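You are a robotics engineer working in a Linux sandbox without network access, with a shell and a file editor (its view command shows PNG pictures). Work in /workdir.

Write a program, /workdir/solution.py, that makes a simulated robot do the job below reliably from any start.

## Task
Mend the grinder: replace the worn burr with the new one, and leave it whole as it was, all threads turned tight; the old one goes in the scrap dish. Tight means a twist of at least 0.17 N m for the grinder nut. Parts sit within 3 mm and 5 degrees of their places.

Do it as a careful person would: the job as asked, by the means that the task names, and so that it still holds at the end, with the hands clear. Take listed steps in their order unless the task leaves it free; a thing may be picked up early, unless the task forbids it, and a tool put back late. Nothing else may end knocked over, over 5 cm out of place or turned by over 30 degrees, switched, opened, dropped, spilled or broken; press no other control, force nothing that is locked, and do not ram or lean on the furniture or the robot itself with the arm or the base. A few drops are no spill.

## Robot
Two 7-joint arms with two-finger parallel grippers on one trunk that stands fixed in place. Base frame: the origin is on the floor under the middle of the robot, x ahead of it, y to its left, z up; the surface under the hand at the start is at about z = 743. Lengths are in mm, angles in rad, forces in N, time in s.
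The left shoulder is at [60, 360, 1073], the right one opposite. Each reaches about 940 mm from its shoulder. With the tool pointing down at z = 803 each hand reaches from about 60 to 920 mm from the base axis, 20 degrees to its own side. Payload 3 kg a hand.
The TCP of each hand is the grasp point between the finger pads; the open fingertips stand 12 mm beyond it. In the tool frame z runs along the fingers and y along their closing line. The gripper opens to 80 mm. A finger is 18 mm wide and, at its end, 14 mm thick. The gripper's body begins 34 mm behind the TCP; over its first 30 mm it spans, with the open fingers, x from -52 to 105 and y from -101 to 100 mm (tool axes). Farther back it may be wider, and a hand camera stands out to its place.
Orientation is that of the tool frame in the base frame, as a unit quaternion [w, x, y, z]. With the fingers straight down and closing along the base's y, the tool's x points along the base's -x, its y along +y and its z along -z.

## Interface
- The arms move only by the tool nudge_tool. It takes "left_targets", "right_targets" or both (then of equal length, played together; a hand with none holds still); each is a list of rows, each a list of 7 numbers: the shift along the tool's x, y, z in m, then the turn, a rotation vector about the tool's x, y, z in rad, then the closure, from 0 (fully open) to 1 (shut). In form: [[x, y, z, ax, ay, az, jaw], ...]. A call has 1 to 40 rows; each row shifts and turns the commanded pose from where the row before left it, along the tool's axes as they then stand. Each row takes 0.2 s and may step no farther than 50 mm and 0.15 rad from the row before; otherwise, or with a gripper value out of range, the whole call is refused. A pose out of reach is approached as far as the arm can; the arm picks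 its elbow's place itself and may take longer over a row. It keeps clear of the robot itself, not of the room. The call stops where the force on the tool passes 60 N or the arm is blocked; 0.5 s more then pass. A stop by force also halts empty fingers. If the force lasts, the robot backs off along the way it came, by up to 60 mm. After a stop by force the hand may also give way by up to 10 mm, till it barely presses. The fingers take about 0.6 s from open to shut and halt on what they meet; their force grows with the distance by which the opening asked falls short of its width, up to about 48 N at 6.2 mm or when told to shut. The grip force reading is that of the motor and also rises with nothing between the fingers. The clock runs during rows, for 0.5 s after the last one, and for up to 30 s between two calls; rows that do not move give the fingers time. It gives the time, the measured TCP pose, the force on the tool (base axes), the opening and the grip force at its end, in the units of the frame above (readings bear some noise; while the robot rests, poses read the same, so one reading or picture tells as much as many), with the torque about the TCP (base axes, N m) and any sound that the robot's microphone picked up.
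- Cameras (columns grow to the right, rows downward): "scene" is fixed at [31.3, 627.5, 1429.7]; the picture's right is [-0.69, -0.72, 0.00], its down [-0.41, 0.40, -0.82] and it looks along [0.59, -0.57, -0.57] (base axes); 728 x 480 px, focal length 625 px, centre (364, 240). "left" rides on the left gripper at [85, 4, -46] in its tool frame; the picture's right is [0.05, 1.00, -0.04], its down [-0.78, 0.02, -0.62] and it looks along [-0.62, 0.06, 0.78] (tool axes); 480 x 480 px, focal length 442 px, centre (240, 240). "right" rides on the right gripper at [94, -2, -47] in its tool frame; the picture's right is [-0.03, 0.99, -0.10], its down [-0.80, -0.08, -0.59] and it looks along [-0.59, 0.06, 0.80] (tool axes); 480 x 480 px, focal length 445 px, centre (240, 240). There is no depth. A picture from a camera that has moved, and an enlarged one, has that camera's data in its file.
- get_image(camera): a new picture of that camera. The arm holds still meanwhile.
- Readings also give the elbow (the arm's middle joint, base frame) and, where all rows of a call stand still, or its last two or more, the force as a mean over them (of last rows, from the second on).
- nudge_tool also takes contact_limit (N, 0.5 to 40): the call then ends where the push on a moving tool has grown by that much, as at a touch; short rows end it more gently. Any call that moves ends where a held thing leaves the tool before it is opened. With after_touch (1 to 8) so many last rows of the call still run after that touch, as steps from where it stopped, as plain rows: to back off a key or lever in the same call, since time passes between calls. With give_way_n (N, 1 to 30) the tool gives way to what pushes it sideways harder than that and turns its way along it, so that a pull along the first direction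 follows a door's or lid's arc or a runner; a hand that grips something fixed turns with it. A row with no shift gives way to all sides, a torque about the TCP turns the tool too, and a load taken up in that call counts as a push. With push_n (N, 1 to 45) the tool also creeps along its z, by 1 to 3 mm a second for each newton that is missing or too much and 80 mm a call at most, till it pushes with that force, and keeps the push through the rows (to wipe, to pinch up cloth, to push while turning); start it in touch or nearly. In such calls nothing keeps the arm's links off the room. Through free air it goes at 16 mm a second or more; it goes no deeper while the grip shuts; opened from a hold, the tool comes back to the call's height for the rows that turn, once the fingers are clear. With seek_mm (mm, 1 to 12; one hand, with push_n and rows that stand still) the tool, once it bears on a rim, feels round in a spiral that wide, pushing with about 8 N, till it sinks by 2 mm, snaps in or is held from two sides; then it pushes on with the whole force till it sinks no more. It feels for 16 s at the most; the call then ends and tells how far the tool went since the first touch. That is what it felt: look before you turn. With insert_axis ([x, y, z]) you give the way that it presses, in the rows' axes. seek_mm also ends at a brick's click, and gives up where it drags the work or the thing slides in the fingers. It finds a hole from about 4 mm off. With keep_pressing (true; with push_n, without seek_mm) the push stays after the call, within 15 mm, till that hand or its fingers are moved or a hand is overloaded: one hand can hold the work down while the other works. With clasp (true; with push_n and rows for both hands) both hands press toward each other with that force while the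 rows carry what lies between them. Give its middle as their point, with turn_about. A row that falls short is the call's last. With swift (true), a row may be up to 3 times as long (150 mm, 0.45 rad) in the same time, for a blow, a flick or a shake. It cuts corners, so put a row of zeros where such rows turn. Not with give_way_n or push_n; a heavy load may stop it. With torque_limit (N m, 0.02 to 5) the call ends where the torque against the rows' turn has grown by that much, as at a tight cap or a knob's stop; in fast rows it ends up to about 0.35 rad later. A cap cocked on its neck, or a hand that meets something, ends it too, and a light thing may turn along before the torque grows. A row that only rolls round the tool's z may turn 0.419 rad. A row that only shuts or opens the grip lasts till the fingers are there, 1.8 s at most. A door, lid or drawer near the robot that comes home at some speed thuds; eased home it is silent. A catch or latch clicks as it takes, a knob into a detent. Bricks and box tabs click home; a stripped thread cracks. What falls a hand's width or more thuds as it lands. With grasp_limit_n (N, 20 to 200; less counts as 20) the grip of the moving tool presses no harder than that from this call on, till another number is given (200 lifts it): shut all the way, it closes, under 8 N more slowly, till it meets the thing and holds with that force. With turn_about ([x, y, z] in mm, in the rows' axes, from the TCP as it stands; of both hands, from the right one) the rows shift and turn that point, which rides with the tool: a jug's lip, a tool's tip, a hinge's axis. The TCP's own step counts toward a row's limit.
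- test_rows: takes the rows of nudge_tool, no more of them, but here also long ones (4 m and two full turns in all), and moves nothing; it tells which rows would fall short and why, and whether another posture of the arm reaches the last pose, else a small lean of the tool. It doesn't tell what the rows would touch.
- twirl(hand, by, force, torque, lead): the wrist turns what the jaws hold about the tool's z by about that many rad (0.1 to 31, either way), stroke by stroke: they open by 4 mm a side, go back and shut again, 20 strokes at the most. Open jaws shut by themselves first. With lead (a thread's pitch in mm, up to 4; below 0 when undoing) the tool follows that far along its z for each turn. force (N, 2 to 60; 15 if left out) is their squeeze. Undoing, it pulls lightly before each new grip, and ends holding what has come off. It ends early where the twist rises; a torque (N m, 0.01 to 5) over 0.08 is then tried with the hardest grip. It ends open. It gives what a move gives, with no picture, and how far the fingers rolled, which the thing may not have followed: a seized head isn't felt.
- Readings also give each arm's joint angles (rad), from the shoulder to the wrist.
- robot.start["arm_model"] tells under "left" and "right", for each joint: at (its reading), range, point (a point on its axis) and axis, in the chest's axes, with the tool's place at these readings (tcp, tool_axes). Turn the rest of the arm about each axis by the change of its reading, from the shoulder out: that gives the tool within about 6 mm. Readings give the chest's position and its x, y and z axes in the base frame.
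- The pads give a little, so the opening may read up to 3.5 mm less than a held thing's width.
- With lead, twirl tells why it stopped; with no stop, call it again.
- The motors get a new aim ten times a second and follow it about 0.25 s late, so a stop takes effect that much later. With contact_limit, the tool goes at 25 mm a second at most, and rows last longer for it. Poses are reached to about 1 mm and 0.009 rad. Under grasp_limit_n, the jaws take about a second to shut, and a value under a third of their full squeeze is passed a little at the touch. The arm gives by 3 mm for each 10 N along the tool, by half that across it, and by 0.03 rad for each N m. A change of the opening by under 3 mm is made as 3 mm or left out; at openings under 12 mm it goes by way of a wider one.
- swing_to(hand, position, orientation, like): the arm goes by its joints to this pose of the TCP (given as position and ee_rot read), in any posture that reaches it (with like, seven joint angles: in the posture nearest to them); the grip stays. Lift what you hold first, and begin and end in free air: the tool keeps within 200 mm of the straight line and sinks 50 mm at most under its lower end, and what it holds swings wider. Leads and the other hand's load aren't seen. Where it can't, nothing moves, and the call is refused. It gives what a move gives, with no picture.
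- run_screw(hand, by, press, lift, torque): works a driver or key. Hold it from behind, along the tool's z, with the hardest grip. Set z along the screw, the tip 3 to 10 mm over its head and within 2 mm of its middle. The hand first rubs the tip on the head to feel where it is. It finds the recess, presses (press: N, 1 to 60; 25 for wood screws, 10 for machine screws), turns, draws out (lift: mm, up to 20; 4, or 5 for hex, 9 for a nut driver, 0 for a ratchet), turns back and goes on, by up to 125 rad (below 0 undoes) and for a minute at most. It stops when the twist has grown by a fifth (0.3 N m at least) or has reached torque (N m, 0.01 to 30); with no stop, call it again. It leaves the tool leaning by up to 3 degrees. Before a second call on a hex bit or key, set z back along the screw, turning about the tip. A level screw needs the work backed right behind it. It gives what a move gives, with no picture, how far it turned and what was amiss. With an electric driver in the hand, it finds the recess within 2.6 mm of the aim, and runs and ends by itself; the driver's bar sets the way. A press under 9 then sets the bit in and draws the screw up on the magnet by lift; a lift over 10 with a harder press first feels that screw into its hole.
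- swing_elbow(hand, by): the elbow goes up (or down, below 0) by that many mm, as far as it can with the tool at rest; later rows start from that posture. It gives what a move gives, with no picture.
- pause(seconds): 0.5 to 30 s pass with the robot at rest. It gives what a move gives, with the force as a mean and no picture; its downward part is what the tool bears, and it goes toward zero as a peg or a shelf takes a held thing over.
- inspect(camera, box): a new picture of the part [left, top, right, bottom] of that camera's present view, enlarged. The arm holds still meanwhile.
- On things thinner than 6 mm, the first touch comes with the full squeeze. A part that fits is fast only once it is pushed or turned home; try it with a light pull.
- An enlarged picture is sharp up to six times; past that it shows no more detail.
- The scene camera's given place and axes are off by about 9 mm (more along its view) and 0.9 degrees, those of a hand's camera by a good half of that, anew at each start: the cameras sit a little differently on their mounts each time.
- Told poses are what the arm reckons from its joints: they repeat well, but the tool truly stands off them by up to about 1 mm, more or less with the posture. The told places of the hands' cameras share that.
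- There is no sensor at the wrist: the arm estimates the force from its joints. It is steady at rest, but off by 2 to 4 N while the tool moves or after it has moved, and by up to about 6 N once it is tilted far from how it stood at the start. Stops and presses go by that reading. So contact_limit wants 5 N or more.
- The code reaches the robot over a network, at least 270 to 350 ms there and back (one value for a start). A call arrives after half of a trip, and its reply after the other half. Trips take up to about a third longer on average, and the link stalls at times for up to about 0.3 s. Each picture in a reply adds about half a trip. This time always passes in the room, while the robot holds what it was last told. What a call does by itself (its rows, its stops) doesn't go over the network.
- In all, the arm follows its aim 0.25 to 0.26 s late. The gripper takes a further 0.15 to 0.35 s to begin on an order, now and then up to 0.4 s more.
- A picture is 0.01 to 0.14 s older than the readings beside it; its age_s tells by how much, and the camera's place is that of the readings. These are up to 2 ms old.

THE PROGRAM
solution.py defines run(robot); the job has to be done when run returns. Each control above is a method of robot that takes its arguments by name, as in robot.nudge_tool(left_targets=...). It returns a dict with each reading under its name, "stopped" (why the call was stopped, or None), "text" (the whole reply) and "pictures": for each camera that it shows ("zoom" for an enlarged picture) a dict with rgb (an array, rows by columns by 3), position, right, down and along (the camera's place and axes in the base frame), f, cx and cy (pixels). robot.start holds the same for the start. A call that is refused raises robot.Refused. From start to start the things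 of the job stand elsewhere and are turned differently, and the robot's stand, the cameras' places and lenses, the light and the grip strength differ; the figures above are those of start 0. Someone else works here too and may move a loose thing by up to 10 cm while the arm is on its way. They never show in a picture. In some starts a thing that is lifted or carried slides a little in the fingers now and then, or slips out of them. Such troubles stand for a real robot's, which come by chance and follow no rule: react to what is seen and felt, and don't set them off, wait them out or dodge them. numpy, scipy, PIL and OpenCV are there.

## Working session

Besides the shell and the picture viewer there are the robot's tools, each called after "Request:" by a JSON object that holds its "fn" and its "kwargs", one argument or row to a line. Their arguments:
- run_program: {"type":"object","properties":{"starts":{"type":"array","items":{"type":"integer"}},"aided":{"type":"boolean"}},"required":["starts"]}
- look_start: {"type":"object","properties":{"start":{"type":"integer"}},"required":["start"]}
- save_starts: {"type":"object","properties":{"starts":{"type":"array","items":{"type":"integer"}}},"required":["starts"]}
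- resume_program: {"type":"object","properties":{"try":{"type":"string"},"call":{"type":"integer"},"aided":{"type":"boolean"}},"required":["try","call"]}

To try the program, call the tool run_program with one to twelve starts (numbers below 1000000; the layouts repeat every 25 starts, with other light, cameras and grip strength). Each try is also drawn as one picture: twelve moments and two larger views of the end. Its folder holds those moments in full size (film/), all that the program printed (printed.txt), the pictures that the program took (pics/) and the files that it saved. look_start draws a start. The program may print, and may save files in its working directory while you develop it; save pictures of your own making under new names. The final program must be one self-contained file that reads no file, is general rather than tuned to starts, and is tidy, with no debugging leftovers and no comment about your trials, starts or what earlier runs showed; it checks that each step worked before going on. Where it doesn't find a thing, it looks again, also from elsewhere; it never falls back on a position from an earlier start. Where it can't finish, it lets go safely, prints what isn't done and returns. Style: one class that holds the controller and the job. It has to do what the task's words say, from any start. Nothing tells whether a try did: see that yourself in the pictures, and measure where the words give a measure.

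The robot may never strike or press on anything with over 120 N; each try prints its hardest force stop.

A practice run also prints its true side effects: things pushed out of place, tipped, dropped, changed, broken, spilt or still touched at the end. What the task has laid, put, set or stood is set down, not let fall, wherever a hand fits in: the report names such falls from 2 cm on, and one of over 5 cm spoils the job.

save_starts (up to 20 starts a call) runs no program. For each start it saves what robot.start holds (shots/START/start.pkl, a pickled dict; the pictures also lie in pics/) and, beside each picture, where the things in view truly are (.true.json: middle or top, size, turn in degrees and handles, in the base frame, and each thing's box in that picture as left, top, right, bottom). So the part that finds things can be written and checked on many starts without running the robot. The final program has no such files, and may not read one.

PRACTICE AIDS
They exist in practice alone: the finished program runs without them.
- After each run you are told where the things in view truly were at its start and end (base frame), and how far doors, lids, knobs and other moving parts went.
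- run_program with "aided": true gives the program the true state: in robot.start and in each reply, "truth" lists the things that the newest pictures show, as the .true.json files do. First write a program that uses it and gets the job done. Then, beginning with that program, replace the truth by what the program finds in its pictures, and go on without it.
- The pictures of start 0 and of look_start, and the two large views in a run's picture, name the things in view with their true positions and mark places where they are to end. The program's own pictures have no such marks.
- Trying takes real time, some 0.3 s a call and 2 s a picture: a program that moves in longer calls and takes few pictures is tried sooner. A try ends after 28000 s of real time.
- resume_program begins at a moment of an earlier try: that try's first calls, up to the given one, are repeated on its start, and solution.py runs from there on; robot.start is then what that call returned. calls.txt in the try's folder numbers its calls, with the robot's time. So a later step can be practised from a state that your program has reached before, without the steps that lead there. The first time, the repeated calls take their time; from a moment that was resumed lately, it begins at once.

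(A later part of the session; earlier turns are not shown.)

```bash
cd /workdir && ls && wc -l src/*.py && cat src/00_head.py src/10_init.py src/20_motion.py
```

```text
__pycache__
data
dev
pics
runs
shots
solution.py
src
start0
  170 src/00_head.py
   26 src/10_init.py
   87 src/20_motion.py
  171 src/30_vision.py
  137 src/40_room.py
  280 src/50_finding.py
  208 src/60_handling.py
  124 src/70_nut.py
  136 src/80_job.py
    3 src/99_run.py
 1342 total
"""Mend the grinder: take it apart, swap the worn burr for the new one, and put it together again.

The right hand looks and handles the parts; the left one steadies the grinder while the nut is turned.
Lengths are in mm. A pose of a hand is [x, y, z, heading, dip]: its closing line is always level,
the heading is the compass direction of its camera side, and the dip is how steeply its fingers point down.
"""
from contextlib import suppress
from operator import itemgetter
from types import SimpleNamespace

import cv2
import numpy as np
from scipy import ndimage
from scipy.spatial.transform import Rotation

DEG = np.pi / 180
UP = np.array([0., 0., 1.])
RATING = itemgetter(0)
SIDE = {'left': -1, 'right': 1}
ROW_TIME = 0.2
FULL_OPENING = 80
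ROUGH_TABLE_HEIGHT = 741
REST = {'left': np.array([420, 420, 1130, -np.pi, np.pi / 2]), 'right': np.array([480, -360, 1130, np.pi, np.pi / 2])}

# All parts are round. Their sections at nominal size: radius, height, and whether the corner shows as a line.
SECTIONS = {
    'foot': [(0, 0, 0), (33, 0, 1), (33, 18.8, 1), (30.8, 21, 1), (12, 21, 0), (6, 40, 0), (3.1, 42, 0),
             (3.1, 159.7, 1), (2, 160.8, 1), (0, 160.8, 0)],
    'burr': [(13.2, 0, 1), (19.5, 0, 1), (19.5, 17.2, 1), (18, 18.9, 0), (13.5, 18.9, 1)],
    'barrel': [(21, 0, 1), (28.5, 0, 1), (29.7, 1.2, 0), (29.6, 29, 0), (28.3, 37, 0), (26.3, 43, 0),
               (24.9, 49, 0), (24.1, 54, 0), (24.1, 58, 0), (26, 65, 0), (28.6, 73, 0), (29.5, 81, 0),
               (30, 93.1, 1), (27.9, 95.3, 1), (17, 95.3, 1), (15.3, 93.7, 1), (15.3, 20, 0), (21, 20, 0)],
    'head': [(3.9, 0, 1), (14, 0, 1), (14, 7, 0), (26.2, 7, 1), (27.7, 12, 0), (28.4, 17, 0), (28.8, 22, 0),
             (28.9, 28, 0), (27.9, 31.5, 0), (26.6, 34.5, 0), (24.5, 37.3, 0), (21.6, 39.6, 0), (17, 41.2, 0),
             (12, 42, 0), (3.9, 42.3, 1)],
    'nut': [(0, 10, 0), (3.5, 10, 0), (3.5, 0, 1), (11.8, 0, 1), (11.8, 12.5, 1), (8.8, 15.3, 1), (0, 15.3, 0)],
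}
# Height of each part's underside in the whole grinder, and of the grasp point over that underside.
SEAT = {'foot': 0, 'burr': 21, 'barrel': 21, 'head': 109, 'nut': 151.8}
GRASP = {'burr': 13, 'barrel': 55, 'head': 24, 'nut': 15}
# How loosely each part sits in the grinder along the three axes, compared with the others.
PLAY = {'foot': (0, 0, 0), 'burr': (1, 1, 1), 'barrel': (1, 1, 1), 'head': (1, 1, 1), 'nut': (1, 1, 4)}
# The dips at which the hand fits beside or over the shaft, and those for work on the table.
SHAFT_DIPS = {'burr': [22 * DEG], 'barrel': [10 * DEG, 22 * DEG, 34 * DEG], 'head': [90 * DEG], 'nut': [90 * DEG]}
BURR_DIPS = np.array([26, 32, 38, 44, 50]) * DEG
ALL_DIPS = np.array([6, 12, 17, 22, 27, 32, 38, 46, 60, 75, 90, 100, 110, 120]) * DEG
# Bounds on how much redder than green, and greener than blue, a part is than the table (as logarithms).
TINTS = {'barrel': (0.13, 0.9), 'head': (0.13, 0.9), 'worn burr': (0.04, 0.5), 'new burr': (-0.13, 0.13),
         'nut': (-0.13, 0.13)}
# The share of its outline that has to lie on edges for a part to count as seen.
SEEN = 0.48
# One stroke of the wrist on the nut, how far the thread leads it in one, and how deep it sits before the thread.
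STROKE, LEAD, NUT_CHAMFER = 1.4, 0.24, 3
# Twists on the nut in N m: the one that counts as tight, and the one of the last stroke.
TIGHT, LAST_TWIST = 0.3, 0.45
BACK_OFF = 75
SURVEY = [(700, -330), (430, -330), (430, 40), (700, 40)]
WORKPLACE = np.array([620, -30])
WIDER_SURVEY = [(560, 180), (560, -150), (560, -620)]
DISH_FLOOR, DISH_RIM = 4, 12

# The map of the room, seen from above: x runs down its rows and y along its columns.
CELL = 2
MAP_CORNER = np.array([100, -1000])
MAP = np.stack(np.mgrid[:550, :800], -1) * CELL + MAP_CORNER


def rotation(vector):
    return Rotation.from_rotvec(vector).as_matrix()


def unit(vectors):
    return vectors / np.maximum(np.linalg.norm(vectors, axis=-1, keepdims=True), 1e-9)


def compass(angle):
    return np.stack([np.cos(angle), np.sin(angle), np.zeros_like(angle)], -1)


def frame_around(axis):
    """Three square axes, as columns, of which the last is the given one."""
    side = unit(np.cross(np.eye(3)[np.argmin(np.abs(axis))], axis))
    return np.stack([side, np.cross(axis, side), axis], 1)


def tool_axes(heading, dip):
    c, s = np.cos(heading), np.sin(heading)
    return np.array([[c * np.sin(dip), s, c * np.cos(dip)],
                     [s * np.sin(dip), -c, s * np.cos(dip)],
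                     [np.cos(dip), 0., -np.sin(dip)]])


def pose(point, heading, dip=90 * DEG):
    return np.array([*point, heading, dip], float)


def shifted(hand_pose, shift):
    return hand_pose + np.r_[shift, 0, 0]


def backed(hand_pose, distance=BACK_OFF):
    return shifted(hand_pose, -distance * tool_axes(*hand_pose[3:])[:, 2])


def box(low, high, spacing):
    """Points all over the faces of a box."""
    points = np.stack(np.meshgrid(*[np.linspace(a, b, int((b - a) / spacing) + 2) for a, b in zip(low, high)]), -1)
    return points[((points == low) | (points == high)).any(-1)]


FINGER = np.r_[box((-9, 0, -10), (9, 14, 12), 4), box((-10, 6, -34), (10, 24, -14), 6)]
PALM = np.r_[box((-16, -101, -65), (16, 101, -35), 7), box((-28, -101, -125), (28, 101, -70), 10),
             box((-52, -17, -90), (-28, 17, -50), 7), box((25, -6, -112), (95, 6, -85), 10),
             box((-13, -13, -13), (13, 13, 13), 7) @ rotation([0, 34 * DEG, 0]) + (103, 0, -69),
             box((-48, -70, -170), (70, 70, -125), 12), box((-50, -50, -290), (50, 50, -175), 12),
             box((0, -120, -260), (130, 120, -160), 14)]


def hand_points(hand_pose, opening):
    finger = FINGER + (0, opening / 2, 0)
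    return hand_pose[:3] + np.r_[finger, finger * (1, -1, 1), PALM] @ tool_axes(*hand_pose[3:]).T


def cells(points):
    index = np.clip((points[..., :2] - MAP_CORNER) / CELL + 0.5, 0, np.array(MAP.shape[:2]) - 1).astype(int)
    return index[..., 0], index[..., 1]


def square(radius, step):
    return np.mgrid[-radius:radius + 1:step, -radius:radius + 1:step, :1].reshape(3, -1).T.astype(float)


def inset(mask):
    """How far each cell of the map lies inside a mask."""
    return CELL * np.minimum(cv2.distanceTransform(mask.astype(np.uint8), cv2.DIST_L2, 5), sum(mask.shape))


def main_patch(mask, middle):
    """The patch of a mask that fills most of the map around a point."""
    patches, count = ndimage.label(mask)
    nearness = np.exp(-((MAP - middle[:2]) ** 2).sum(2) / 180 ** 2)
    return patches == 1 + np.bincount(patches.ravel(), nearness.ravel())[1:].argmax() if count else mask


def lathe(section):
    """What is needed to draw a round part: rings at its corners, slices of its walls, and its depth field."""
    section = np.array(section, float)
    corners = section[:, :2]
    walls = np.roll(corners, -1, 0) - corners
    normals = unit(walls[:, ::-1] * [1, -1])
    rings, slices = [], []
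    for i, (radius, height, sharp) in enumerate(section):
        for angle in np.linspace(0, 2 * np.pi, int(np.ceil(2.5 * radius)), endpoint=False):
            rings.append([radius, height, angle, sharp, *normals[i - 1], *normals[i]])
        count = int(np.ceil(np.linalg.norm(walls[i]) / 2))
        slices += [[*(corners[i] + walls[i] * (k + 0.5) / count), *normals[i]] for k in range(count)]
    rings, slices = np.array(rings), np.array(slices)
    skin = np.concatenate([compass(np.linspace(0, 2 * np.pi, int(3.5 * radius) + 2)) * radius + UP * height
                           for radius, height in slices[:, :2]])
    solid = np.zeros((int(4 * corners[:, 1].max()) + 80, 400), np.uint8)
    for side in (1, -1):
        cv2.fillPoly(solid, [np.round((corners * [side, 1] + [50, 10]) * 64).astype(np.int32)], 1, shift=4)
    field = (cv2.distanceTransform(1 - solid, cv2.DIST_L2, 5) - cv2.distanceTransform(solid, cv2.DIST_L2, 5)) / 4
    return SimpleNamespace(rings=rings, slices=slices, skin=skin, field=field[:, 200:],
                           radius=corners[:, 0].max(), height=corners[:, 1].max())


SHAPES = {kind: lathe(section) for kind, section in SECTIONS.items()}


class GrinderMender:
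    """The controller and the job. LookupError means that a step missed and is worth another try;
    RuntimeError means that the job cannot go on."""

    def __init__(self, robot):
        self.robot = robot
        self.state = robot.start
        self.opening = {hand: min(FULL_OPENING, self.state[hand + '_opening']) for hand in ('left', 'right')}
        self.aim = {hand: self.measured(hand) for hand in self.opening}
        picture = robot.start['pictures']['right']
        at, axes = self.measured('right')
        self.mount = (axes.T @ (picture['position'] - at),
                      axes.T @ np.array([picture['right'], picture['down'], picture['along']]).T)
        self.eye_at, self.eye_axes = self.mount
        self.scale = self.sharpness = 1.
        self.table = ROUGH_TABLE_HEIGHT
        self.table_tint = np.zeros(2)
        self.top = np.ones(MAP.shape[:2], bool)
        self.ground = np.zeros(MAP.shape[:2], np.float32)
        self.things, self.dishes = {}, {}
        self.lost = {}
        self.held = None
        self.steadying = None
        self.scrapped = self.tight = False
        self.misses, self.dice = 0, np.random.default_rng(0)

    # ---------------------------------------------------------------- moving the hands

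    def measured(self, hand):
        w, x, y, z = self.state[hand + '_ee_rot']
        return np.array(self.state[hand + '_position'], float), Rotation.from_quat([x, y, z, w]).as_matrix()

    def from_shoulder(self, hand, point):
        """The compass direction and level distance of a point from a hand's shoulder."""
        offset = np.asarray(point)[..., :2] - self.robot.start['arm_model'][hand]['point'][0][:2]
        return np.arctan2(offset[..., 1], offset[..., 0]), np.linalg.norm(offset, axis=-1)

    def here(self, hand='right'):
        """The pose that a hand was last sent to; the heading counts how far the wrist is wound."""
        at, axes = self.aim[hand]
        joints = self.state[hand + '_joint angles']
        wound = self.from_shoulder(hand, at)[0] + SIDE[hand] * (np.pi - joints[6] - 0.8 * joints[4])
        heading = np.arctan2(axes[0, 1], -axes[1, 1])
        heading += 2 * np.pi * np.round((wound - heading) / (2 * np.pi))
        return pose(at, heading, np.arctan2(-axes[2, 2], axes[2, 0]))

    def jaw(self, hand):
        return float(1 - self.opening[hand] / FULL_OPENING)

    def rows(self, hand, path, step, turn):
        """Rows that lead a hand through the poses of a path, rounded as the robot takes them."""
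        (at, axes), last, rows = self.aim[hand], self.here(hand), []
        for goal in path:
            change = goal - last
            count = int(np.ceil(max(np.linalg.norm(change[:3]) / step, np.hypot(*change[3:]) / turn, 1)))
            for between in np.linspace(last, goal, count + 1)[1:]:
                shift = np.round(axes.T @ (between[:3] - at), 1)
                spin = Rotation.from_matrix(axes.T @ tool_axes(*between[3:])).as_rotvec()
                spin = np.round(spin / max(1, np.linalg.norm(spin) / (1.1 * turn)), 4)
                rows.append([*(shift / 1000).tolist(), *spin.tolist(), self.jaw(hand)])
                at, axes = at + axes @ shift, axes @ rotation(spin)
            last = goal
        return rows

    def nudge(self, hand, rows, **options):
        """Play rows and keep track of where they aim. Tells whether the hand was stopped."""
        self.state = self.robot.nudge_tool(**{hand + '_targets': rows}, **options)
        self.opening[hand] = FULL_OPENING * (1 - rows[-1][6])
        at, axes = self.aim[hand]
        for row in rows:
            at, axes = at + 1000 * axes @ row[:3], axes @ rotation(row[3:6])
        stopped = self.state['stopped']
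        short = not stopped and 'out of reach' in self.state['text']
        self.aim[hand] = (at, axes)
        if stopped or short:
            self.aim = {each: self.measured(each) for each in self.aim}
        if self.held and hand == 'right':
            self.check_hold()
        if short and np.linalg.norm(self.aim[hand][0] - at) + 100 * np.abs(self.aim[hand][1] - axes).max() > 4:
            raise LookupError(f'the {hand} arm fell short')
        return bool(stopped)

    def go(self, *path, hand='right', speed=200):
        """Move through free air."""
        rows = self.rows(hand, path, speed * ROW_TIME, 0.13)
        for first in range(0, len(rows), 40):
            if self.nudge(hand, rows[first:first + 40]):
                raise LookupError(f"the {hand} arm was stopped: {self.state['stopped']}")
        (at, axes), (true_at, true_axes) = self.aim[hand], self.measured(hand)
        share = 0.4 if np.linalg.norm(true_at - at) < 1.5 else 1
        self.aim[hand] = (at + share * (true_at - at),
                          axes @ rotation(share * Rotation.from_matrix(axes.T @ true_axes).as_rotvec()))

    def creep(self, *path, hand='right', limit=9, speed=19):
        """Move slowly till something is felt. Gives the distance that is left."""
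        rows = self.rows(hand, path, speed * ROW_TIME, 0.05)
        for first in range(0, len(rows), 40):
            if self.nudge(hand, rows[first:first + 40], contact_limit=limit):
                break
        return np.linalg.norm(self.measured(hand)[0] - path[-1][:3])

    def grip(self, opening, hand='right', **options):
        self.opening[hand] = min(opening, FULL_OPENING)
        self.nudge(hand, [[0.] * 6 + [self.jaw(hand)]], **options)
        return self.state[hand + '_opening']

    def in_reach(self, path, hand='right'):
        try:
            reply = self.robot.test_rows(**{hand + '_targets': self.rows(hand, path, 1000, 0.45)})
        except self.robot.Refused:
            return False
        return 'fall short' not in reply['text']
```

```bash
cd /workdir && cat src/30_vision.py src/40_room.py
```

```text
    # ---------------------------------------------------------------- seeing

    def look(self):
        return self.digest(self.robot.get_image(camera='right')['pictures']['right'])

    def digest(self, picture):
        """A view: the hand's pose, and the colours and edges that its camera shows."""
        axes = np.array([picture['right'], picture['down'], picture['along']]).T @ np.linalg.inv(self.mount[1])
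        rgb = cv2.GaussianBlur(picture['rgb'].astype(np.float32), (0, 0), 0.9)
        slopes = np.array([cv2.Sobel(rgb, -1, dx, 1 - dx) / 8 for dx in (1, 0)])
        grain = np.percentile(np.sqrt((slopes ** 2).sum((0, 3))), 30)
        slopes /= np.maximum(cv2.GaussianBlur(rgb.mean(2), (0, 0), 8) + 15, 100 * grain)[..., None]
        logs = np.log(cv2.GaussianBlur(rgb, (0, 0), 1) + 4)
        return SimpleNamespace(at=picture['position'] - axes @ self.mount[0], axes=axes, error=np.zeros(3),
                               focal=picture['f'], centre=np.array([picture['cx'], picture['cy']]) - 0.5,
                               size=np.array(rgb.shape[1::-1]), slopes=slopes, gaps=self.edge_gaps(*slopes),
                               tint=logs[..., :2] - logs[..., 1:], opening=self.state['right_opening'])

    @staticmethod
    def edge_gaps(slope_x, slope_y):
        """For each of eight directions, how far each pixel is from an edge that faces that way."""
        xx, xy, yy = (slope_x ** 2).sum(2), (slope_x * slope_y).sum(2), (slope_y ** 2).sum(2)
        angle = np.arctan2(2 * xy, xx - yy) / 2
        strength = 1000 * np.sqrt(xx + yy)
        edges = cv2.Canny((strength * np.cos(angle)).astype(np.int16), (strength * np.sin(angle)).astype(np.int16),
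                          22, 40, L2gradient=True) > 0
        return np.array([cv2.distanceTransform(
            (~edges | (np.abs(np.cos(angle - k * np.pi / 8)) < np.cos(21 * DEG))).astype(np.uint8), cv2.DIST_L2, 3)
            for k in range(8)])

    def camera(self, view):
        return view.at - view.error + view.axes @ self.eye_at, view.axes @ self.eye_axes

    def project(self, view, points):
        """The pixels of points, whether they are in the picture, and their depths."""
        eye, axes = self.camera(view)
        rays = (points - eye) @ axes
        depth = np.maximum(rays[..., 2], 1e-3)
        pixels = rays[..., :2] * (view.focal / depth)[..., None] + view.centre
        return pixels, ((pixels > 2) & (pixels < view.size - 3)).all(-1), depth

    def part(self, kind, base, axis=UP):
        return SimpleNamespace(kind=kind, shape=SHAPES[kind], base=np.array(base, float), axis=np.array(axis, float))

    def middle(self, part):
        return part.base + part.axis * self.scale * part.shape.height / 2

    def distance_to(self, part, points):
        """How far points are outside a part; reliable up to 10 mm."""
        offsets = (points - part.base) / self.scale
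        along = offsets @ part.axis
        out = np.sqrt(np.maximum((offsets ** 2).sum(-1) - along ** 2, 0))
        field = part.shape.field
        return field[np.clip(4 * along + 40.5, 0, field.shape[0] - 1).astype(int),
                     np.clip(4 * out + 0.5, 0, field.shape[1] - 1).astype(int)]

    def contour(self, part, eye):
        """Points on a part's sharp corners and silhouette as seen from the eye, and directions across them."""
        frame = frame_around(part.axis)
        eye = frame.T @ (eye - part.base) / self.scale
        rings = part.shape.rings
        outward = compass(rings[:, 2])
        points = outward * rings[:, :1] + UP * rings[:, 1:2]
        sight = np.c_[outward @ eye - rings[:, 0], eye[2] - rings[:, 1]]
        before, after = (sight * rings[:, 4:6]).sum(1) > 0, (sight * rings[:, 6:8]).sum(1) > 0
        shown = np.where(rings[:, 3] > 0, before | after, before != after)
        points, across = [points[shown]], [np.cross(points - eye, np.cross(UP, outward))[shown]]
        radius, height, flat, steep = part.shape.slices[part.shape.slices[:, 2] > 0.05].T
        cosine = (radius * flat - steep * (eye[2] - height)) / (flat * np.hypot(*eye[:2]) + 1e-9)
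        grazed = np.abs(cosine) < 1
        for side in (1, -1):
            outward = compass(np.arctan2(eye[1], eye[0]) + side * np.arccos(cosine[grazed]))
            points.append(outward * radius[grazed, None] + UP * height[grazed, None])
            across.append(outward * flat[grazed, None] + UP * steep[grazed, None])
        return part.base + self.scale * np.concatenate(points) @ frame.T, np.concatenate(across) @ frame.T

    def outline(self, view, parts, screens=()):
        """The contour points that no part or screen hides, their normals in the picture, and whose they are."""
        eye, axes = self.camera(view)
        contours = [self.contour(part, eye) for part in parts]
        points, across = (np.concatenate(column) for column in zip(*contours))
        owner = np.repeat(np.arange(len(parts)), [len(contour[0]) for contour in contours])
        rays = points[:, None] + unit(eye - points)[:, None] * np.r_[1, 2:20:2, 20:190:4][:, None]
        free = np.all([self.distance_to(part, rays).min(1) > -0.45 for part in (*parts, *screens)], 0)
        return points[free], unit((across[free] @ axes)[:, :2]), owner[free]

    @staticmethod
    def nearest_edges(view, pixels, normals, reach):
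        """How far along its normal each pixel is from a fitting edge, and whether there is one within reach."""
        steps = np.arange(-reach - 1, reach + 1.01, 0.5)
        probes = (pixels[:, None] + steps[:, None] * normals[:, None]).astype(np.float32)
        slope_x, slope_y = (cv2.remap(slope, probes, None, cv2.INTER_LINEAR) for slope in view.slopes)
        x, y = normals.T[..., None, None]
        sheer = np.linalg.norm(slope_x * x + slope_y * y, axis=2)
        askew = np.linalg.norm(slope_y * x - slope_x * y, axis=2)[:, 2:-2]
        inner = sheer[:, 2:-2]
        peaks = (inner >= sheer[:, 1:-3]) & (inner > sheer[:, 3:-1]) & (inner > 0.025) & (askew < 0.45 * inner)
        merit = peaks * np.sqrt(np.minimum(inner, 0.2)) * np.exp(-0.5 * (steps[2:-2] / (0.6 * reach)) ** 2)
        rows, best = np.arange(len(pixels)), merit.argmax(1) + 2
        before, top, after = sheer[rows, best - 2], sheer[rows, best], sheer[rows, best + 2]
        fraction = np.clip(0.5 * (before - after) / np.minimum(before - 2 * top + after, -1e-6), -0.5, 0.5)
        return steps[best] + fraction, peaks.any(1)

    def agreement(self, view, parts, screens=()):
        """The share of the parts' outline that lies on edges in the picture, allowing for a blurred camera."""
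        points, normals, _ = self.outline(view, parts, screens)
        pixels, inside, depth = self.project(view, points)
        if inside.sum() < 20:
            return 0.
        reach = max(1, round(1.2 * view.focal / np.median(depth)) / 2)
        misses, found = self.nearest_edges(view, pixels[inside], normals[inside], reach)
        return (1 - 0.3 * np.abs(misses[found]) / reach).sum() / max(inside.sum(), 0.5 * len(inside)) / self.sharpness

    def sweep(self, view, parts, shifts):
        """Try the parts at many shifts: the best match with the picture, and its shift."""
        points, normals, _ = self.outline(view, parts)
        chosen = np.linspace(0, len(points) - 1, 90).astype(int)
        facing = np.round(np.arctan2(normals[chosen, 1], normals[chosen, 0]) * 8 / np.pi).astype(int) % 8
        pixels, inside, depth = self.project(view, points[chosen] + shifts[:, None])
        x, y = np.moveaxis(np.clip(pixels + 0.5, 0, view.size - 1).astype(int), -1, 0)
        slack = 1.5 + 3 * view.focal / depth
        along, athwart = (np.maximum(0, 1 - view.gaps[way, y, x] / slack) for way in (facing, (facing + 4) % 8))
        matches = ((along - 0.4 * athwart) * inside).mean(1)
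        return matches.max(), shifts[matches.argmax()]

    def fit(self, views, parts, reaches, shift=(10, 10, 0), play=(0, 0, 0), tilt=0, calibrate=False, screens=()):
        """Move the parts till their outlines lie on the edges in the views. shift (all together), play and
        tilt (each by itself) say how far they may be off. Calibrating also frees their size and the camera."""
        spread = np.concatenate([shift, np.array([0.04, 6, 6, 6, 0.015, 0.015, 0.015]) * calibrate,
                                 *[np.r_[np.multiply(play, PLAY[part.kind]), [tilt] * 3] for part in parts]]) + 1e-7
        total = np.zeros(len(spread))
        for reach in reaches:
            units = np.r_[spread, np.full(3 * len(views), 0.15 * reach)]
            system, pull = np.eye(len(units)), -np.concatenate([total] + [view.error for view in views]) / units
            for number, view in enumerate(views):
                rates, misses = self.misfit(view, parts, reach, screens)
                rates = np.c_[rates, np.kron(np.eye(len(views))[number], rates[:, :3])] * units
                weights = 1 / (reach ** 2 + 16 * misses ** 2)
                system += rates.T * weights @ rates
                pull += rates.T @ (weights * misses)
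            change, errors = np.split(np.linalg.solve(system, pull) * units, [len(spread)])
            total += change
            self.adjust(parts, change)
            for view, error in zip(views, errors.reshape(-1, 3)):
                view.error = view.error + error

    def misfit(self, view, parts, reach, screens):
        """How fast outline points move with each unknown of a fit, and how many pixels they are off their edges."""
        points, normals, owner = self.outline(view, parts, screens)
        pixels, used, depth = self.project(view, points)
        misses = np.zeros(len(points))
        if used.any():
            misses[used], used[used.copy()] = self.nearest_edges(view, pixels[used], normals[used], reach)
        eye, axes = self.camera(view)
        rates = np.c_[view.focal * normals, -(normals * (pixels - view.centre)).sum(1)] @ axes.T / depth[:, None]
        columns = [rates, (rates * (points - parts[0].base)).sum(1, keepdims=True),
                   -rates @ view.axes, -np.cross(points - eye, rates) @ view.axes]
        for number, part in enumerate(parts):
            columns.append(np.c_[rates, np.cross(points - self.middle(part), rates)] * (owner == number)[:, None])
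        return np.hstack(columns)[used], misses[used]

    def adjust(self, parts, change):
        origin = parts[0].base
        self.scale *= 1 + change[3]
        self.eye_at, self.eye_axes = self.eye_at + change[4:7], rotation(change[7:10]) @ self.eye_axes
        for part, own in zip(parts, change[10:10 + 6 * len(parts)].reshape(-1, 6)):
            part.base = part.base + change[:3] + change[3] * (part.base - origin) + own[:3]
            middle = self.middle(part)
            part.axis = rotation(own[3:]) @ part.axis
            part.base = part.base + middle - self.middle(part)

    # ---------------------------------------------------------------- the map of the room

    def unfold(self, view, image, height=0):
        """An image laid on the map at a height over the table, and the cells that it shows past the fingers."""
        pixels, shown, _ = self.project(view, np.dstack([MAP, np.full(MAP.shape[:2], self.table + height)]))
        gap = view.opening / 2 - 4
        tips = self.project(view, view.at + np.array([[16, -gap, 16], [16, gap, 16]]) @ view.axes.T)[0]
        shown &= (pixels[..., 1] < tips[:, 1].min()) | ((pixels[..., 0] > tips[0, 0]) & (pixels[..., 0] < tips[1, 0]))
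        return cv2.remap(image, pixels.astype(np.float32), None, cv2.INTER_LINEAR), shown

    def map_table(self, views, middle):
        """The table is the stretch without edges around a point; the leaflets lean on the wall at its far side."""
        seen, rough = np.zeros((2, *MAP.shape[:2]), bool)
        for view in views:
            gaps, shown = self.unfold(view, view.gaps.min(0))
            seen |= shown
            rough |= shown & (gaps < 3)
        patches = ndimage.label(rough)[0]
        rough &= np.bincount(patches.ravel())[patches] * CELL ** 2 > 400
        bare = inset(~main_patch(inset(seen & ~rough) > 12, middle)) < 15
        offsets = MAP - MAP[bare].mean(0)
        normals = compass(np.arange(-55, 55.1, 0.5) * DEG)[:, :2]
        border = offsets[rough & (inset(~bare) < 4)] @ normals.T
        votes = np.array([np.histogram(column, np.arange(0, 700, 6))[0] for column in border.T])
        best, step = np.unravel_index(votes.argmax(), votes.shape)
        beyond, sideways = offsets @ normals[best] - 6 * step - 3, offsets @ (normals[best, ::-1] * (-1, 1))
        self.top = ((beyond < 5) & (beyond > np.percentile(beyond[bare], 0.5) - 6)
                    & (sideways < sideways[bare].max() + 4) & (sideways > sideways[bare].min() - 100))
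        self.ground = np.clip(1.5 * beyond, 0, 290).astype(np.float32)
        self.table_tint = np.median(np.concatenate(
            [tint[shown & bare] for tint, shown in (self.unfold(view, view.tint) for view in views)]), 0)

    def spot_dishes(self, views):
        """Note the dishes in the views: the scrap dish is red, the other one green. Names those that show whole."""
        whole = []
        seen, red, green = np.zeros((3, *MAP.shape[:2]), bool)
        for view in views:
            tint, shown = self.unfold(view, view.tint - self.table_tint.astype(np.float32), DISH_RIM)
            seen |= shown
            red |= shown & (tint[..., 0] > 0.3) & (tint[..., 1] < 0.45 * tint[..., 0])
            green |= shown & (tint[..., 0] < -0.08) & (tint[..., 1] - tint[..., 0] > 0.25)
        for name, colour in (('scrap dish', red), ('spares dish', green)):
            depth = inset(ndimage.binary_fill_holes(inset(~(colour & (inset(~self.top) < 12))) < 3))
            if depth.max() < 18:
                continue
            patches = ndimage.label(depth > 9)[0]
            patch = inset(patches != patches.flat[depth.argmax()]) < 7
            middle, sides, angle = cv2.minAreaRect(MAP[patch].astype(np.float32))
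            if inset(seen)[patch].min() > 4 and 80 < min(sides) and max(sides) < 125:
                whole.append(name)
            if name in whole or name not in self.dishes:
                self.dishes[name] = SimpleNamespace(middle=np.array([*middle, self.table]),
                                                    half=np.array(sides) / 2, angle=angle * DEG)
        return whole

    def skin(self, part):
        return part.base + self.scale * part.shape.skin @ frame_around(part.axis).T

    @staticmethod
    def depth_in(dish, points):
        """How far inside a dish's outline points lie."""
        sides = compass(dish.angle + np.array([0, 90 * DEG]))[:, :2]
        return (dish.half - np.abs((points[..., :2] - dish.middle[:2]) @ sides.T)).min(-1)

    def floor_under(self, point):
        return self.table + DISH_FLOOR * any(self.depth_in(dish, point) > 0 for dish in self.dishes.values())

    def heights(self, margin, without=(), hand='right'):
        """How high things stand over the table on each cell of the map, widened by a margin."""
        heights = self.ground.copy()
        for dish in self.dishes.values():
            depth = self.depth_in(dish, MAP)
            heights[depth > 0] = DISH_RIM
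            heights[depth > 6] = DISH_FLOOR
        clouds = [self.skin(part) for name, part in self.things.items() if name not in without]
        if self.steadying is not None and hand == 'right':
            clouds.append(hand_points(self.steadying, FULL_OPENING))
        for points in clouds:
            np.maximum.at(heights, cells(points), points[:, 2] - self.table)
        return cv2.dilate(heights, cv2.getStructuringElement(cv2.MORPH_ELLIPSE, (2 * (margin // CELL) + 1,) * 2))

    def clearance(self, points, heights):
        return (points[:, 2] - self.table - heights[cells(points)]).min()

    def route(self, stops, hand):
        """Poses, a row apart, that lead through the stops and over whatever stands in the way."""
        load = self.held if hand == 'right' else None
        heights = self.heights(16, hand=hand)
        path = [self.here(hand)]
        for stop in stops:
            change = stop - path[-1]
            count = np.ceil(max(np.linalg.norm(change[:3]) / 10, np.hypot(*change[3:]) / 0.05, 1))
            path += list(np.linspace(path[-1], stop, int(count) + 1)[1:])
        path = np.array(path)
        needed = path[:, 2].copy()
        for i, between in enumerate(path):
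            points = hand_points(between, load.width if load else FULL_OPENING)
            if load:
                points = np.r_[points, self.skin(self.carried(between))[::5]]
            needed[i] += max(0, 28 - self.clearance(points, heights))
        places = np.arange(len(path))
        lifted = path.copy()
        lifted[:, 2] = (needed - 16 * np.abs(places - places[:, None])).max(1)
        path = np.r_[path[:1], lifted, path[-1:]]
        change = np.diff(path, axis=0)
        among_things = path[1:, 2] < self.table + 130
        times = np.r_[0, np.cumsum(np.max([np.linalg.norm(change[:, :3], axis=1) / (130 if load else 190),
                                           np.hypot(change[:, 3], change[:, 4]) / 0.62,
                                           -change[:, 2] * among_things / 70], 0) + 1e-6)]
        moments = np.linspace(0, times[-1], int(times[-1] / ROW_TIME) + 2)[1:]
        return np.stack([np.interp(moments, times, column) for column in path.T], 1)

    def travel(self, goal, hand='right', then=()):
        """Go to a pose in free air, provided that the poses to be taken from there are in reach too."""
        start = self.here(hand)
        bearing, distance = self.from_shoulder(hand, goal)
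        easy = np.r_[(goal[:3] - compass(bearing) * (distance - 500))[:2], max(start[2], goal[2])]
        for stops in ([goal], [pose(easy, *start[3:]), pose(easy, *goal[3:]), goal]):
            path = self.route(stops, hand)
            if self.in_reach([*path[::len(path) // 24 + 2], goal, *then], hand):
                self.go(*path, hand=hand)
                return True
        return False

    def headings(self, point, dip, step=15):
        """The headings in which the right arm can hold its hand at a point without winding itself up."""
        low, high = (np.interp(dip, [46 * DEG, 90 * DEG], ends) for ends in ([30, 90], [325, 350]))
        return self.from_shoulder('right', point)[0] + np.arange(low, high + 1, step) * DEG

    def strain(self, hand_pose, hand='right'):
        """How awkward a pose is for the arm: wound up, stretched or cramped."""
        bearing, _ = self.from_shoulder(hand, hand_pose)
        wound = SIDE[hand] * (hand_pose[3] - bearing) / DEG - np.interp(hand_pose[4] / DEG, [35, 90], [60, 180])
        wrist = backed(hand_pose, 207)
        stretch = np.hypot(self.from_shoulder(hand, wrist)[1], wrist[2] - self.state['chest position'][2])
        return abs(wound) / 60 + max(0, (stretch - 710) / 45) ** 2 + max(0, (400 - stretch) / 45) ** 2
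```

```bash
cd /workdir && cat src/50_finding.py
```

```text
    # ---------------------------------------------------------------- finding things

    def view_pose(self, target, distance, turn, dip):
        heading = self.from_shoulder('right', target)[0] + turn * DEG
        eye = distance * self.eye_axes[:, 2] + self.eye_at
        return pose(target - tool_axes(heading, dip * DEG) @ eye, heading, dip * DEG)

    def look_at(self, target, distance, turns=(180,), dips=(60, 70, 80, 90)):
        """Look at a point from the first of the given sides that the arm reaches with ease and has room at."""
        heights = self.heights(16)
        for extra in (0, 60, 120):
            poses = [self.view_pose(target, distance + extra, turn, dip) for turn in turns for dip in dips]
            for view_pose in sorted(poses, key=lambda view_pose: max(self.strain(view_pose), 3)):
                if self.clearance(hand_points(view_pose, FULL_OPENING), heights) > 20 and self.travel(view_pose):
                    return self.look()
        return None

    def survey(self, places):
        for place in places:
            view = self.look_at(np.array([*place, self.table]), 490)
            if view:
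                yield view

    def whole_grinder(self, base):
        return [self.part(kind, base + UP * SEAT[kind] * self.scale) for kind in ('foot', 'barrel', 'head', 'nut')]

    def tiles(self, view, size):
        """The middles of the squares of the table in which a view shows anything at all."""
        gaps, shown = self.unfold(view, view.gaps.min(0))
        busy = (inset(~(shown & (gaps < 2) & self.top)) < 0.6 * size)[::size // CELL, ::size // CELL]
        return [np.array([*place, self.table]) for place in MAP[::size // CELL, ::size // CELL][busy]]

    def tint_of(self, view, part):
        pixels, inside, _ = self.project(view, self.skin(part))
        x, y = pixels[inside].astype(int).T
        return np.median(view.tint[y, x], 0) - self.table_tint if inside.any() else np.full(2, np.inf)

    def has_colour(self, view, name, part):
        low, high = TINTS[name]
        tint = self.tint_of(view, part)
        return low < tint.min() and tint.max() < high

    def glimpse(self, view, build):
        """Search a whole view for the parts that build puts at a place: likely finds, with their agreement."""
        matches = [(*self.sweep(view, build(tile), square(44, 4)), tile) for tile in self.tiles(view, 80)]
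        finds = []
        for _, shift, tile in sorted(matches, key=lambda match: -match[0])[:5]:
            parts = build(tile + shift)
            self.fit([view], parts, [4, 3, 2, 2])
            finds.append((self.agreement(view, parts), parts))
        return finds

    def calibrate(self, base, far_views):
        """Look at the grinder from several sides. That gives its place and size, the height of the table,
        and how the camera truly sits on the hand."""
        parts, views = self.whole_grinder(base), []
        for height, distance, turns, dips in ((90, 340, (180,), (90,)), (125, 190, (345,), (90,)),
                                              (125, 190, (230,), (90,)), (125, 190, (115,), (90,)),
                                              (90, 245, (60, 45), (8, 25))):
            view = self.look_at(parts[0].base + UP * height, distance, turns, dips)
            if view:
                match, error = self.sweep(view, parts, square(44, 2))
                if match < 0.4:
                    return False
                view.error = self.sweep(view, parts[2:], error + square(12, 2))[1]
                views.append(view)
        near, top = len(views), parts[2:]
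        self.fit(views, top, [12, 10, 8, 6, 4], shift=(15, 15, 10), calibrate=True)
        parts = self.whole_grinder(top[0].base - UP * SEAT['head'] * self.scale)
        for view in far_views:
            match, error = self.sweep(view, parts, square(30, 2))
            if match > 0.55:
                views.append(SimpleNamespace(**{**vars(view), 'error': error}))
        self.fit(views, parts, [16, 14, 12, 10, 8, 6, 5, 4, 3, 3, 2, 2, 2],
                 shift=(15, 15, 10), play=(0.5, 0.5, 0.3), calibrate=True)
        agreements = [self.agreement(view, parts) * (np.abs(view.error).max() < 2) for view in views[:near]]
        if near < 4 or min(agreements) < 0.38:
            (self.eye_at, self.eye_axes), self.scale = self.mount, 1.
            return False
        self.table = parts[0].base[2]
        self.sharpness = min(1, self.sharpness * np.mean(agreements) / 0.72)
        self.things = {part.kind: part for part in parts}
        self.things['worn burr'] = self.part('burr', parts[0].base + UP * SEAT['burr'] * self.scale)
        return True

    def get_bearings(self):
        """Find the table, the grinder and the dishes."""
        for places in (SURVEY, WIDER_SURVEY + SURVEY, SURVEY[::-1] + WIDER_SURVEY):
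            views = list(self.survey(places))
            for middle in [WORKPLACE, *np.array(SURVEY)]:
                self.map_table(views, middle)
                finds = [(agreement, parts) for view in views for agreement, parts in self.glimpse(view, self.whole_grinder)
                         if self.has_colour(view, 'barrel', parts[1]) and inset(~self.top)[cells(parts[0].base)] < 20]
                agreement, parts = max(finds, key=RATING, default=(0, None))
                if agreement > 0.27:
                    self.things = {part.kind: part for part in parts}
                    if not self.calibrate(parts[0].base, views):
                        break
                    self.map_table(views, middle)
                    self.spot_dishes(views)
                    return
        raise RuntimeError('the grinder was not found')

    def seat_error(self, part):
        """How far a part is from its place in the grinder: sideways and upward."""
        offset = part.base - self.things['foot'].base
        return np.hypot(*offset[:2]), offset[2] - SEAT[part.kind] * self.scale

    def on_shaft(self, part):
        return np.linalg.norm((self.middle(part) - self.things['foot'].base)[:2]) < 14

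    def seated(self, part):
        sideways, upward = self.seat_error(part)
        return sideways < 3.5 and abs(upward) < 3 and part.axis[2] > np.cos(5 * DEG)

    def stack(self):
        return [part for part in self.things.values() if self.on_shaft(part)]

    def spot(self, view, parts, radius=30, **freedom):
        """Find parts in a view near where they are thought to be, and note their place."""
        screens = [self.carried(self.here())] if self.held else []
        rough = self.sweep(view, parts, square(radius, 2))[1]
        away = 2 * unit((parts[0].base - self.camera(view)[0]) * (1 - UP))
        trials = []
        for shift in (0, rough, rough - away, rough + away):
            trial = [self.part(part.kind, part.base + shift, part.axis) for part in parts]
            self.fit([view], trial, [6, 4, 3, 2, 2], screens=screens, **freedom)
            trials.append((self.agreement(view, trial, screens), trial))
        agreement, best = max(trials, key=RATING)
        if agreement < SEEN:
            return False
        for part, found in zip(parts, best):
            part.base, part.axis = found.base, found.axis
        return True

    def check_stack(self, radius=16):
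        """Look, from where the hand is, that the foot and what is on its shaft have stayed in place."""
        if not self.spot(self.look(), self.stack(), radius, play=(0.7, 0.7, 0)):
            raise LookupError('the grinder is not where it was')

    def view_of(self, part):
        """A near view of a part: from where the hand is, if that will do."""
        at, axes = self.measured('right')
        sight = (self.middle(part) - at) @ axes - self.eye_at
        distance = 230 + 0.5 * part.shape.height
        if np.linalg.norm(sight) < distance + 40 and unit(sight) @ self.eye_axes[:, 2] > np.cos(16 * DEG):
            return self.look()
        turn = np.clip((self.here()[3] - self.from_shoulder('right', part.base)[0]) / DEG, 100, 260)
        return self.look_at(self.middle(part), distance, (turn, 180), (85, 95)) or self.look()

    def find_stack(self):
        """Find the foot and what is on its shaft."""
        foot, stack = self.things['foot'], self.stack()
        if self.spot(self.view_of(foot), stack, 60, play=(0.7, 0.7, 0.3)):
            return

        def build(base):
            return [self.part(part.kind, part.base - foot.base + base, part.axis) for part in stack]

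        for view in self.survey([foot.base[:2]] + SURVEY):
            agreement, found = max(self.glimpse(view, build), key=lambda find: find[0], default=(0, None))
            if agreement > 0.5:
                for part, place in zip(stack, found):
                    part.base = place.base
                if self.spot(self.view_of(foot), stack, play=(0.7, 0.7, 0.3)):
                    return
        raise RuntimeError('the grinder no longer stands in view')

    def find_dish(self, name):
        """Look closely where a dish was last seen, and then all over the table."""
        views = self.survey(SURVEY[::-1] + WIDER_SURVEY)
        while True:
            for turns in ((100, 60), (180, 140)):
                if name in self.dishes:
                    view = self.look_at(self.dishes.pop(name).middle, 340, turns)
                    if view and name in self.spot_dishes([view]):
                        return self.dishes[name]
            view = next(views, None)
            if not view:
                raise RuntimeError(f'the {name} was not found')
            if name in self.spot_dishes([view]):
                return self.dishes[name]

    def resting(self, kind, place, axis):
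        """A part that rests on the table or in a dish, with its middle over a place."""
        part = self.part(kind, place, axis)
        part.base[:2] += (place - self.middle(part))[:2]
        part.base[2] += self.floor_under(place) - self.skin(part)[:, 2].min()
        return part

    def strays(self, view):
        """Places on the bare table where a view shows something that is not accounted for."""
        edges = (np.sqrt((view.slopes ** 2).sum((0, 3))) > 0.07).astype(np.uint8)
        for part in self.things.values():
            hull = cv2.convexHull(np.clip(self.project(view, self.skin(part))[0], -3000, 3000).astype(np.int32))
            cv2.polylines(cv2.fillConvexPoly(edges, hull, 0), [hull], True, 0, 14)
        edges, shown = self.unfold(view, edges)
        odd = (edges > 0) & shown & (inset(self.top) > 10) & (self.heights(14) == 0)
        patches, count = ndimage.label(inset(~odd) < 10)
        places = [MAP[odd & (patches == number + 1)] for number in range(count)]
        return [np.array([*place.mean(0), self.table]) for place in places if len(place) > 25]

    def guesses(self, name, view, place, radius):
        """The likeliest ways in which a part rests near a place or on the shaft, best first."""
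        kind, foot = name.split()[-1], self.things['foot']
        others = list(self.things.values())
        shifts, trials = square(radius, 3), []
        for other in others:
            shifts = shifts[np.linalg.norm((place + shifts - self.middle(other))[:, :2], axis=1) > other.shape.radius]
        for axis in [UP, -UP, *compass(np.arange(0, 360, 20) * DEG)] if len(shifts) else []:
            match, shift = self.sweep(view, [self.resting(kind, place, axis)], shifts)
            trials.append((match, self.resting(kind, place + shift, axis)))
        parts = [part for _, part in trials[:2] + sorted(trials[2:], key=RATING)[-4:]]
        for axis in (UP, -UP):
            part = self.resting(kind, foot.base, axis)
            lifts = np.arange(SEAT[kind], 164, 2.)[:, None, None] * UP * self.scale
            part.base += self.sweep(view, [part], (lifts + square(6, 2)).reshape(-1, 3))[1]
            parts.append(part)
        rated = []
        for part in parts:
            self.fit([view], [part], [5, 4, 3, 2, 2], shift=(10, 10, 1), tilt=0.15, screens=others)
            if self.has_colour(view, name, part):
                rated.append((self.agreement(view, [part], others), part))
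        return sorted(rated, key=RATING, reverse=True)

    def confirm(self, name, middle):
        """Look at a place closely from two sides, and note how the part lies if it is there."""
        others = list(self.things.values())
        distance = 170 + SHAPES[name.split()[-1]].height
        views = [self.look_at(middle, distance, turns, (85, 95, 70)) for turns in ((120, 90), (240, 190))]
        views = [view for view in views if view]
        rated = []
        for view in views:
            for _, part in self.guesses(name, view, middle, 30)[:4]:
                for trial in (part, self.part(part.kind, 2 * self.middle(part) - part.base, -part.axis)):
                    self.fit(views, [trial], [12, 9, 6, 4, 3, 2, 2], shift=(10, 10, 5), tilt=0.2, screens=others)
                    agreement = np.mean([self.agreement(view, [trial], others) for view in views])
                    rated.append((agreement + 0.02 * trial.axis[2], trial))
        agreement, part = max(rated, key=RATING, default=(0, None))
        if agreement > 0.53:
            self.spot_dishes(views)
            self.things[name] = part
            del self.lost[name]
        return name in self.things

    def hunt(self, name):
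        """Search for a part that is not where it was thought to be: there first, then all over the table."""
        last, tried = self.lost[name], []
        for view in self.survey([last[:2]] + SURVEY + WIDER_SURVEY):
            self.spot_dishes([view])
            places = [(0.35 - np.linalg.norm((place - last)[:2]) / 2000, place) for place in self.strays(view)]
            places += [(0, dish.middle) for dish in self.dishes.values()]
            finds = [(agreement + bonus, self.middle(guess))
                     for bonus, place in places for agreement, guess in self.guesses(name, view, place, 48)[:1]]
            for rating, middle in sorted(finds, key=RATING, reverse=True)[:3]:
                if rating > 0.55 and sum(np.linalg.norm(middle - old) < 30 for old in tried) < 2:
                    if self.confirm(name, middle):
                        return
                    tried.append(middle)
        raise RuntimeError(f'the {name} was not found')

    def find(self, name):
        """Look where a part is now."""
        if name in self.things:
            part = self.things[name]
            view = self.view_of(part)
            if self.on_shaft(part):
                others = [other for other in self.stack() if other is not part]
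                seen = (self.spot(view, self.stack(), play=(0.7, 0.7, 1.5))
                        and self.agreement(view, [part], others) > 0.45)
            else:
                self.spot_dishes([view])
                seen = self.spot(view, [part])
            if not seen:
                self.lost[name] = self.middle(self.things.pop(name))
        if name in self.lost:
            self.find_stack()
            self.hunt(name)
        return self.things[name]
```

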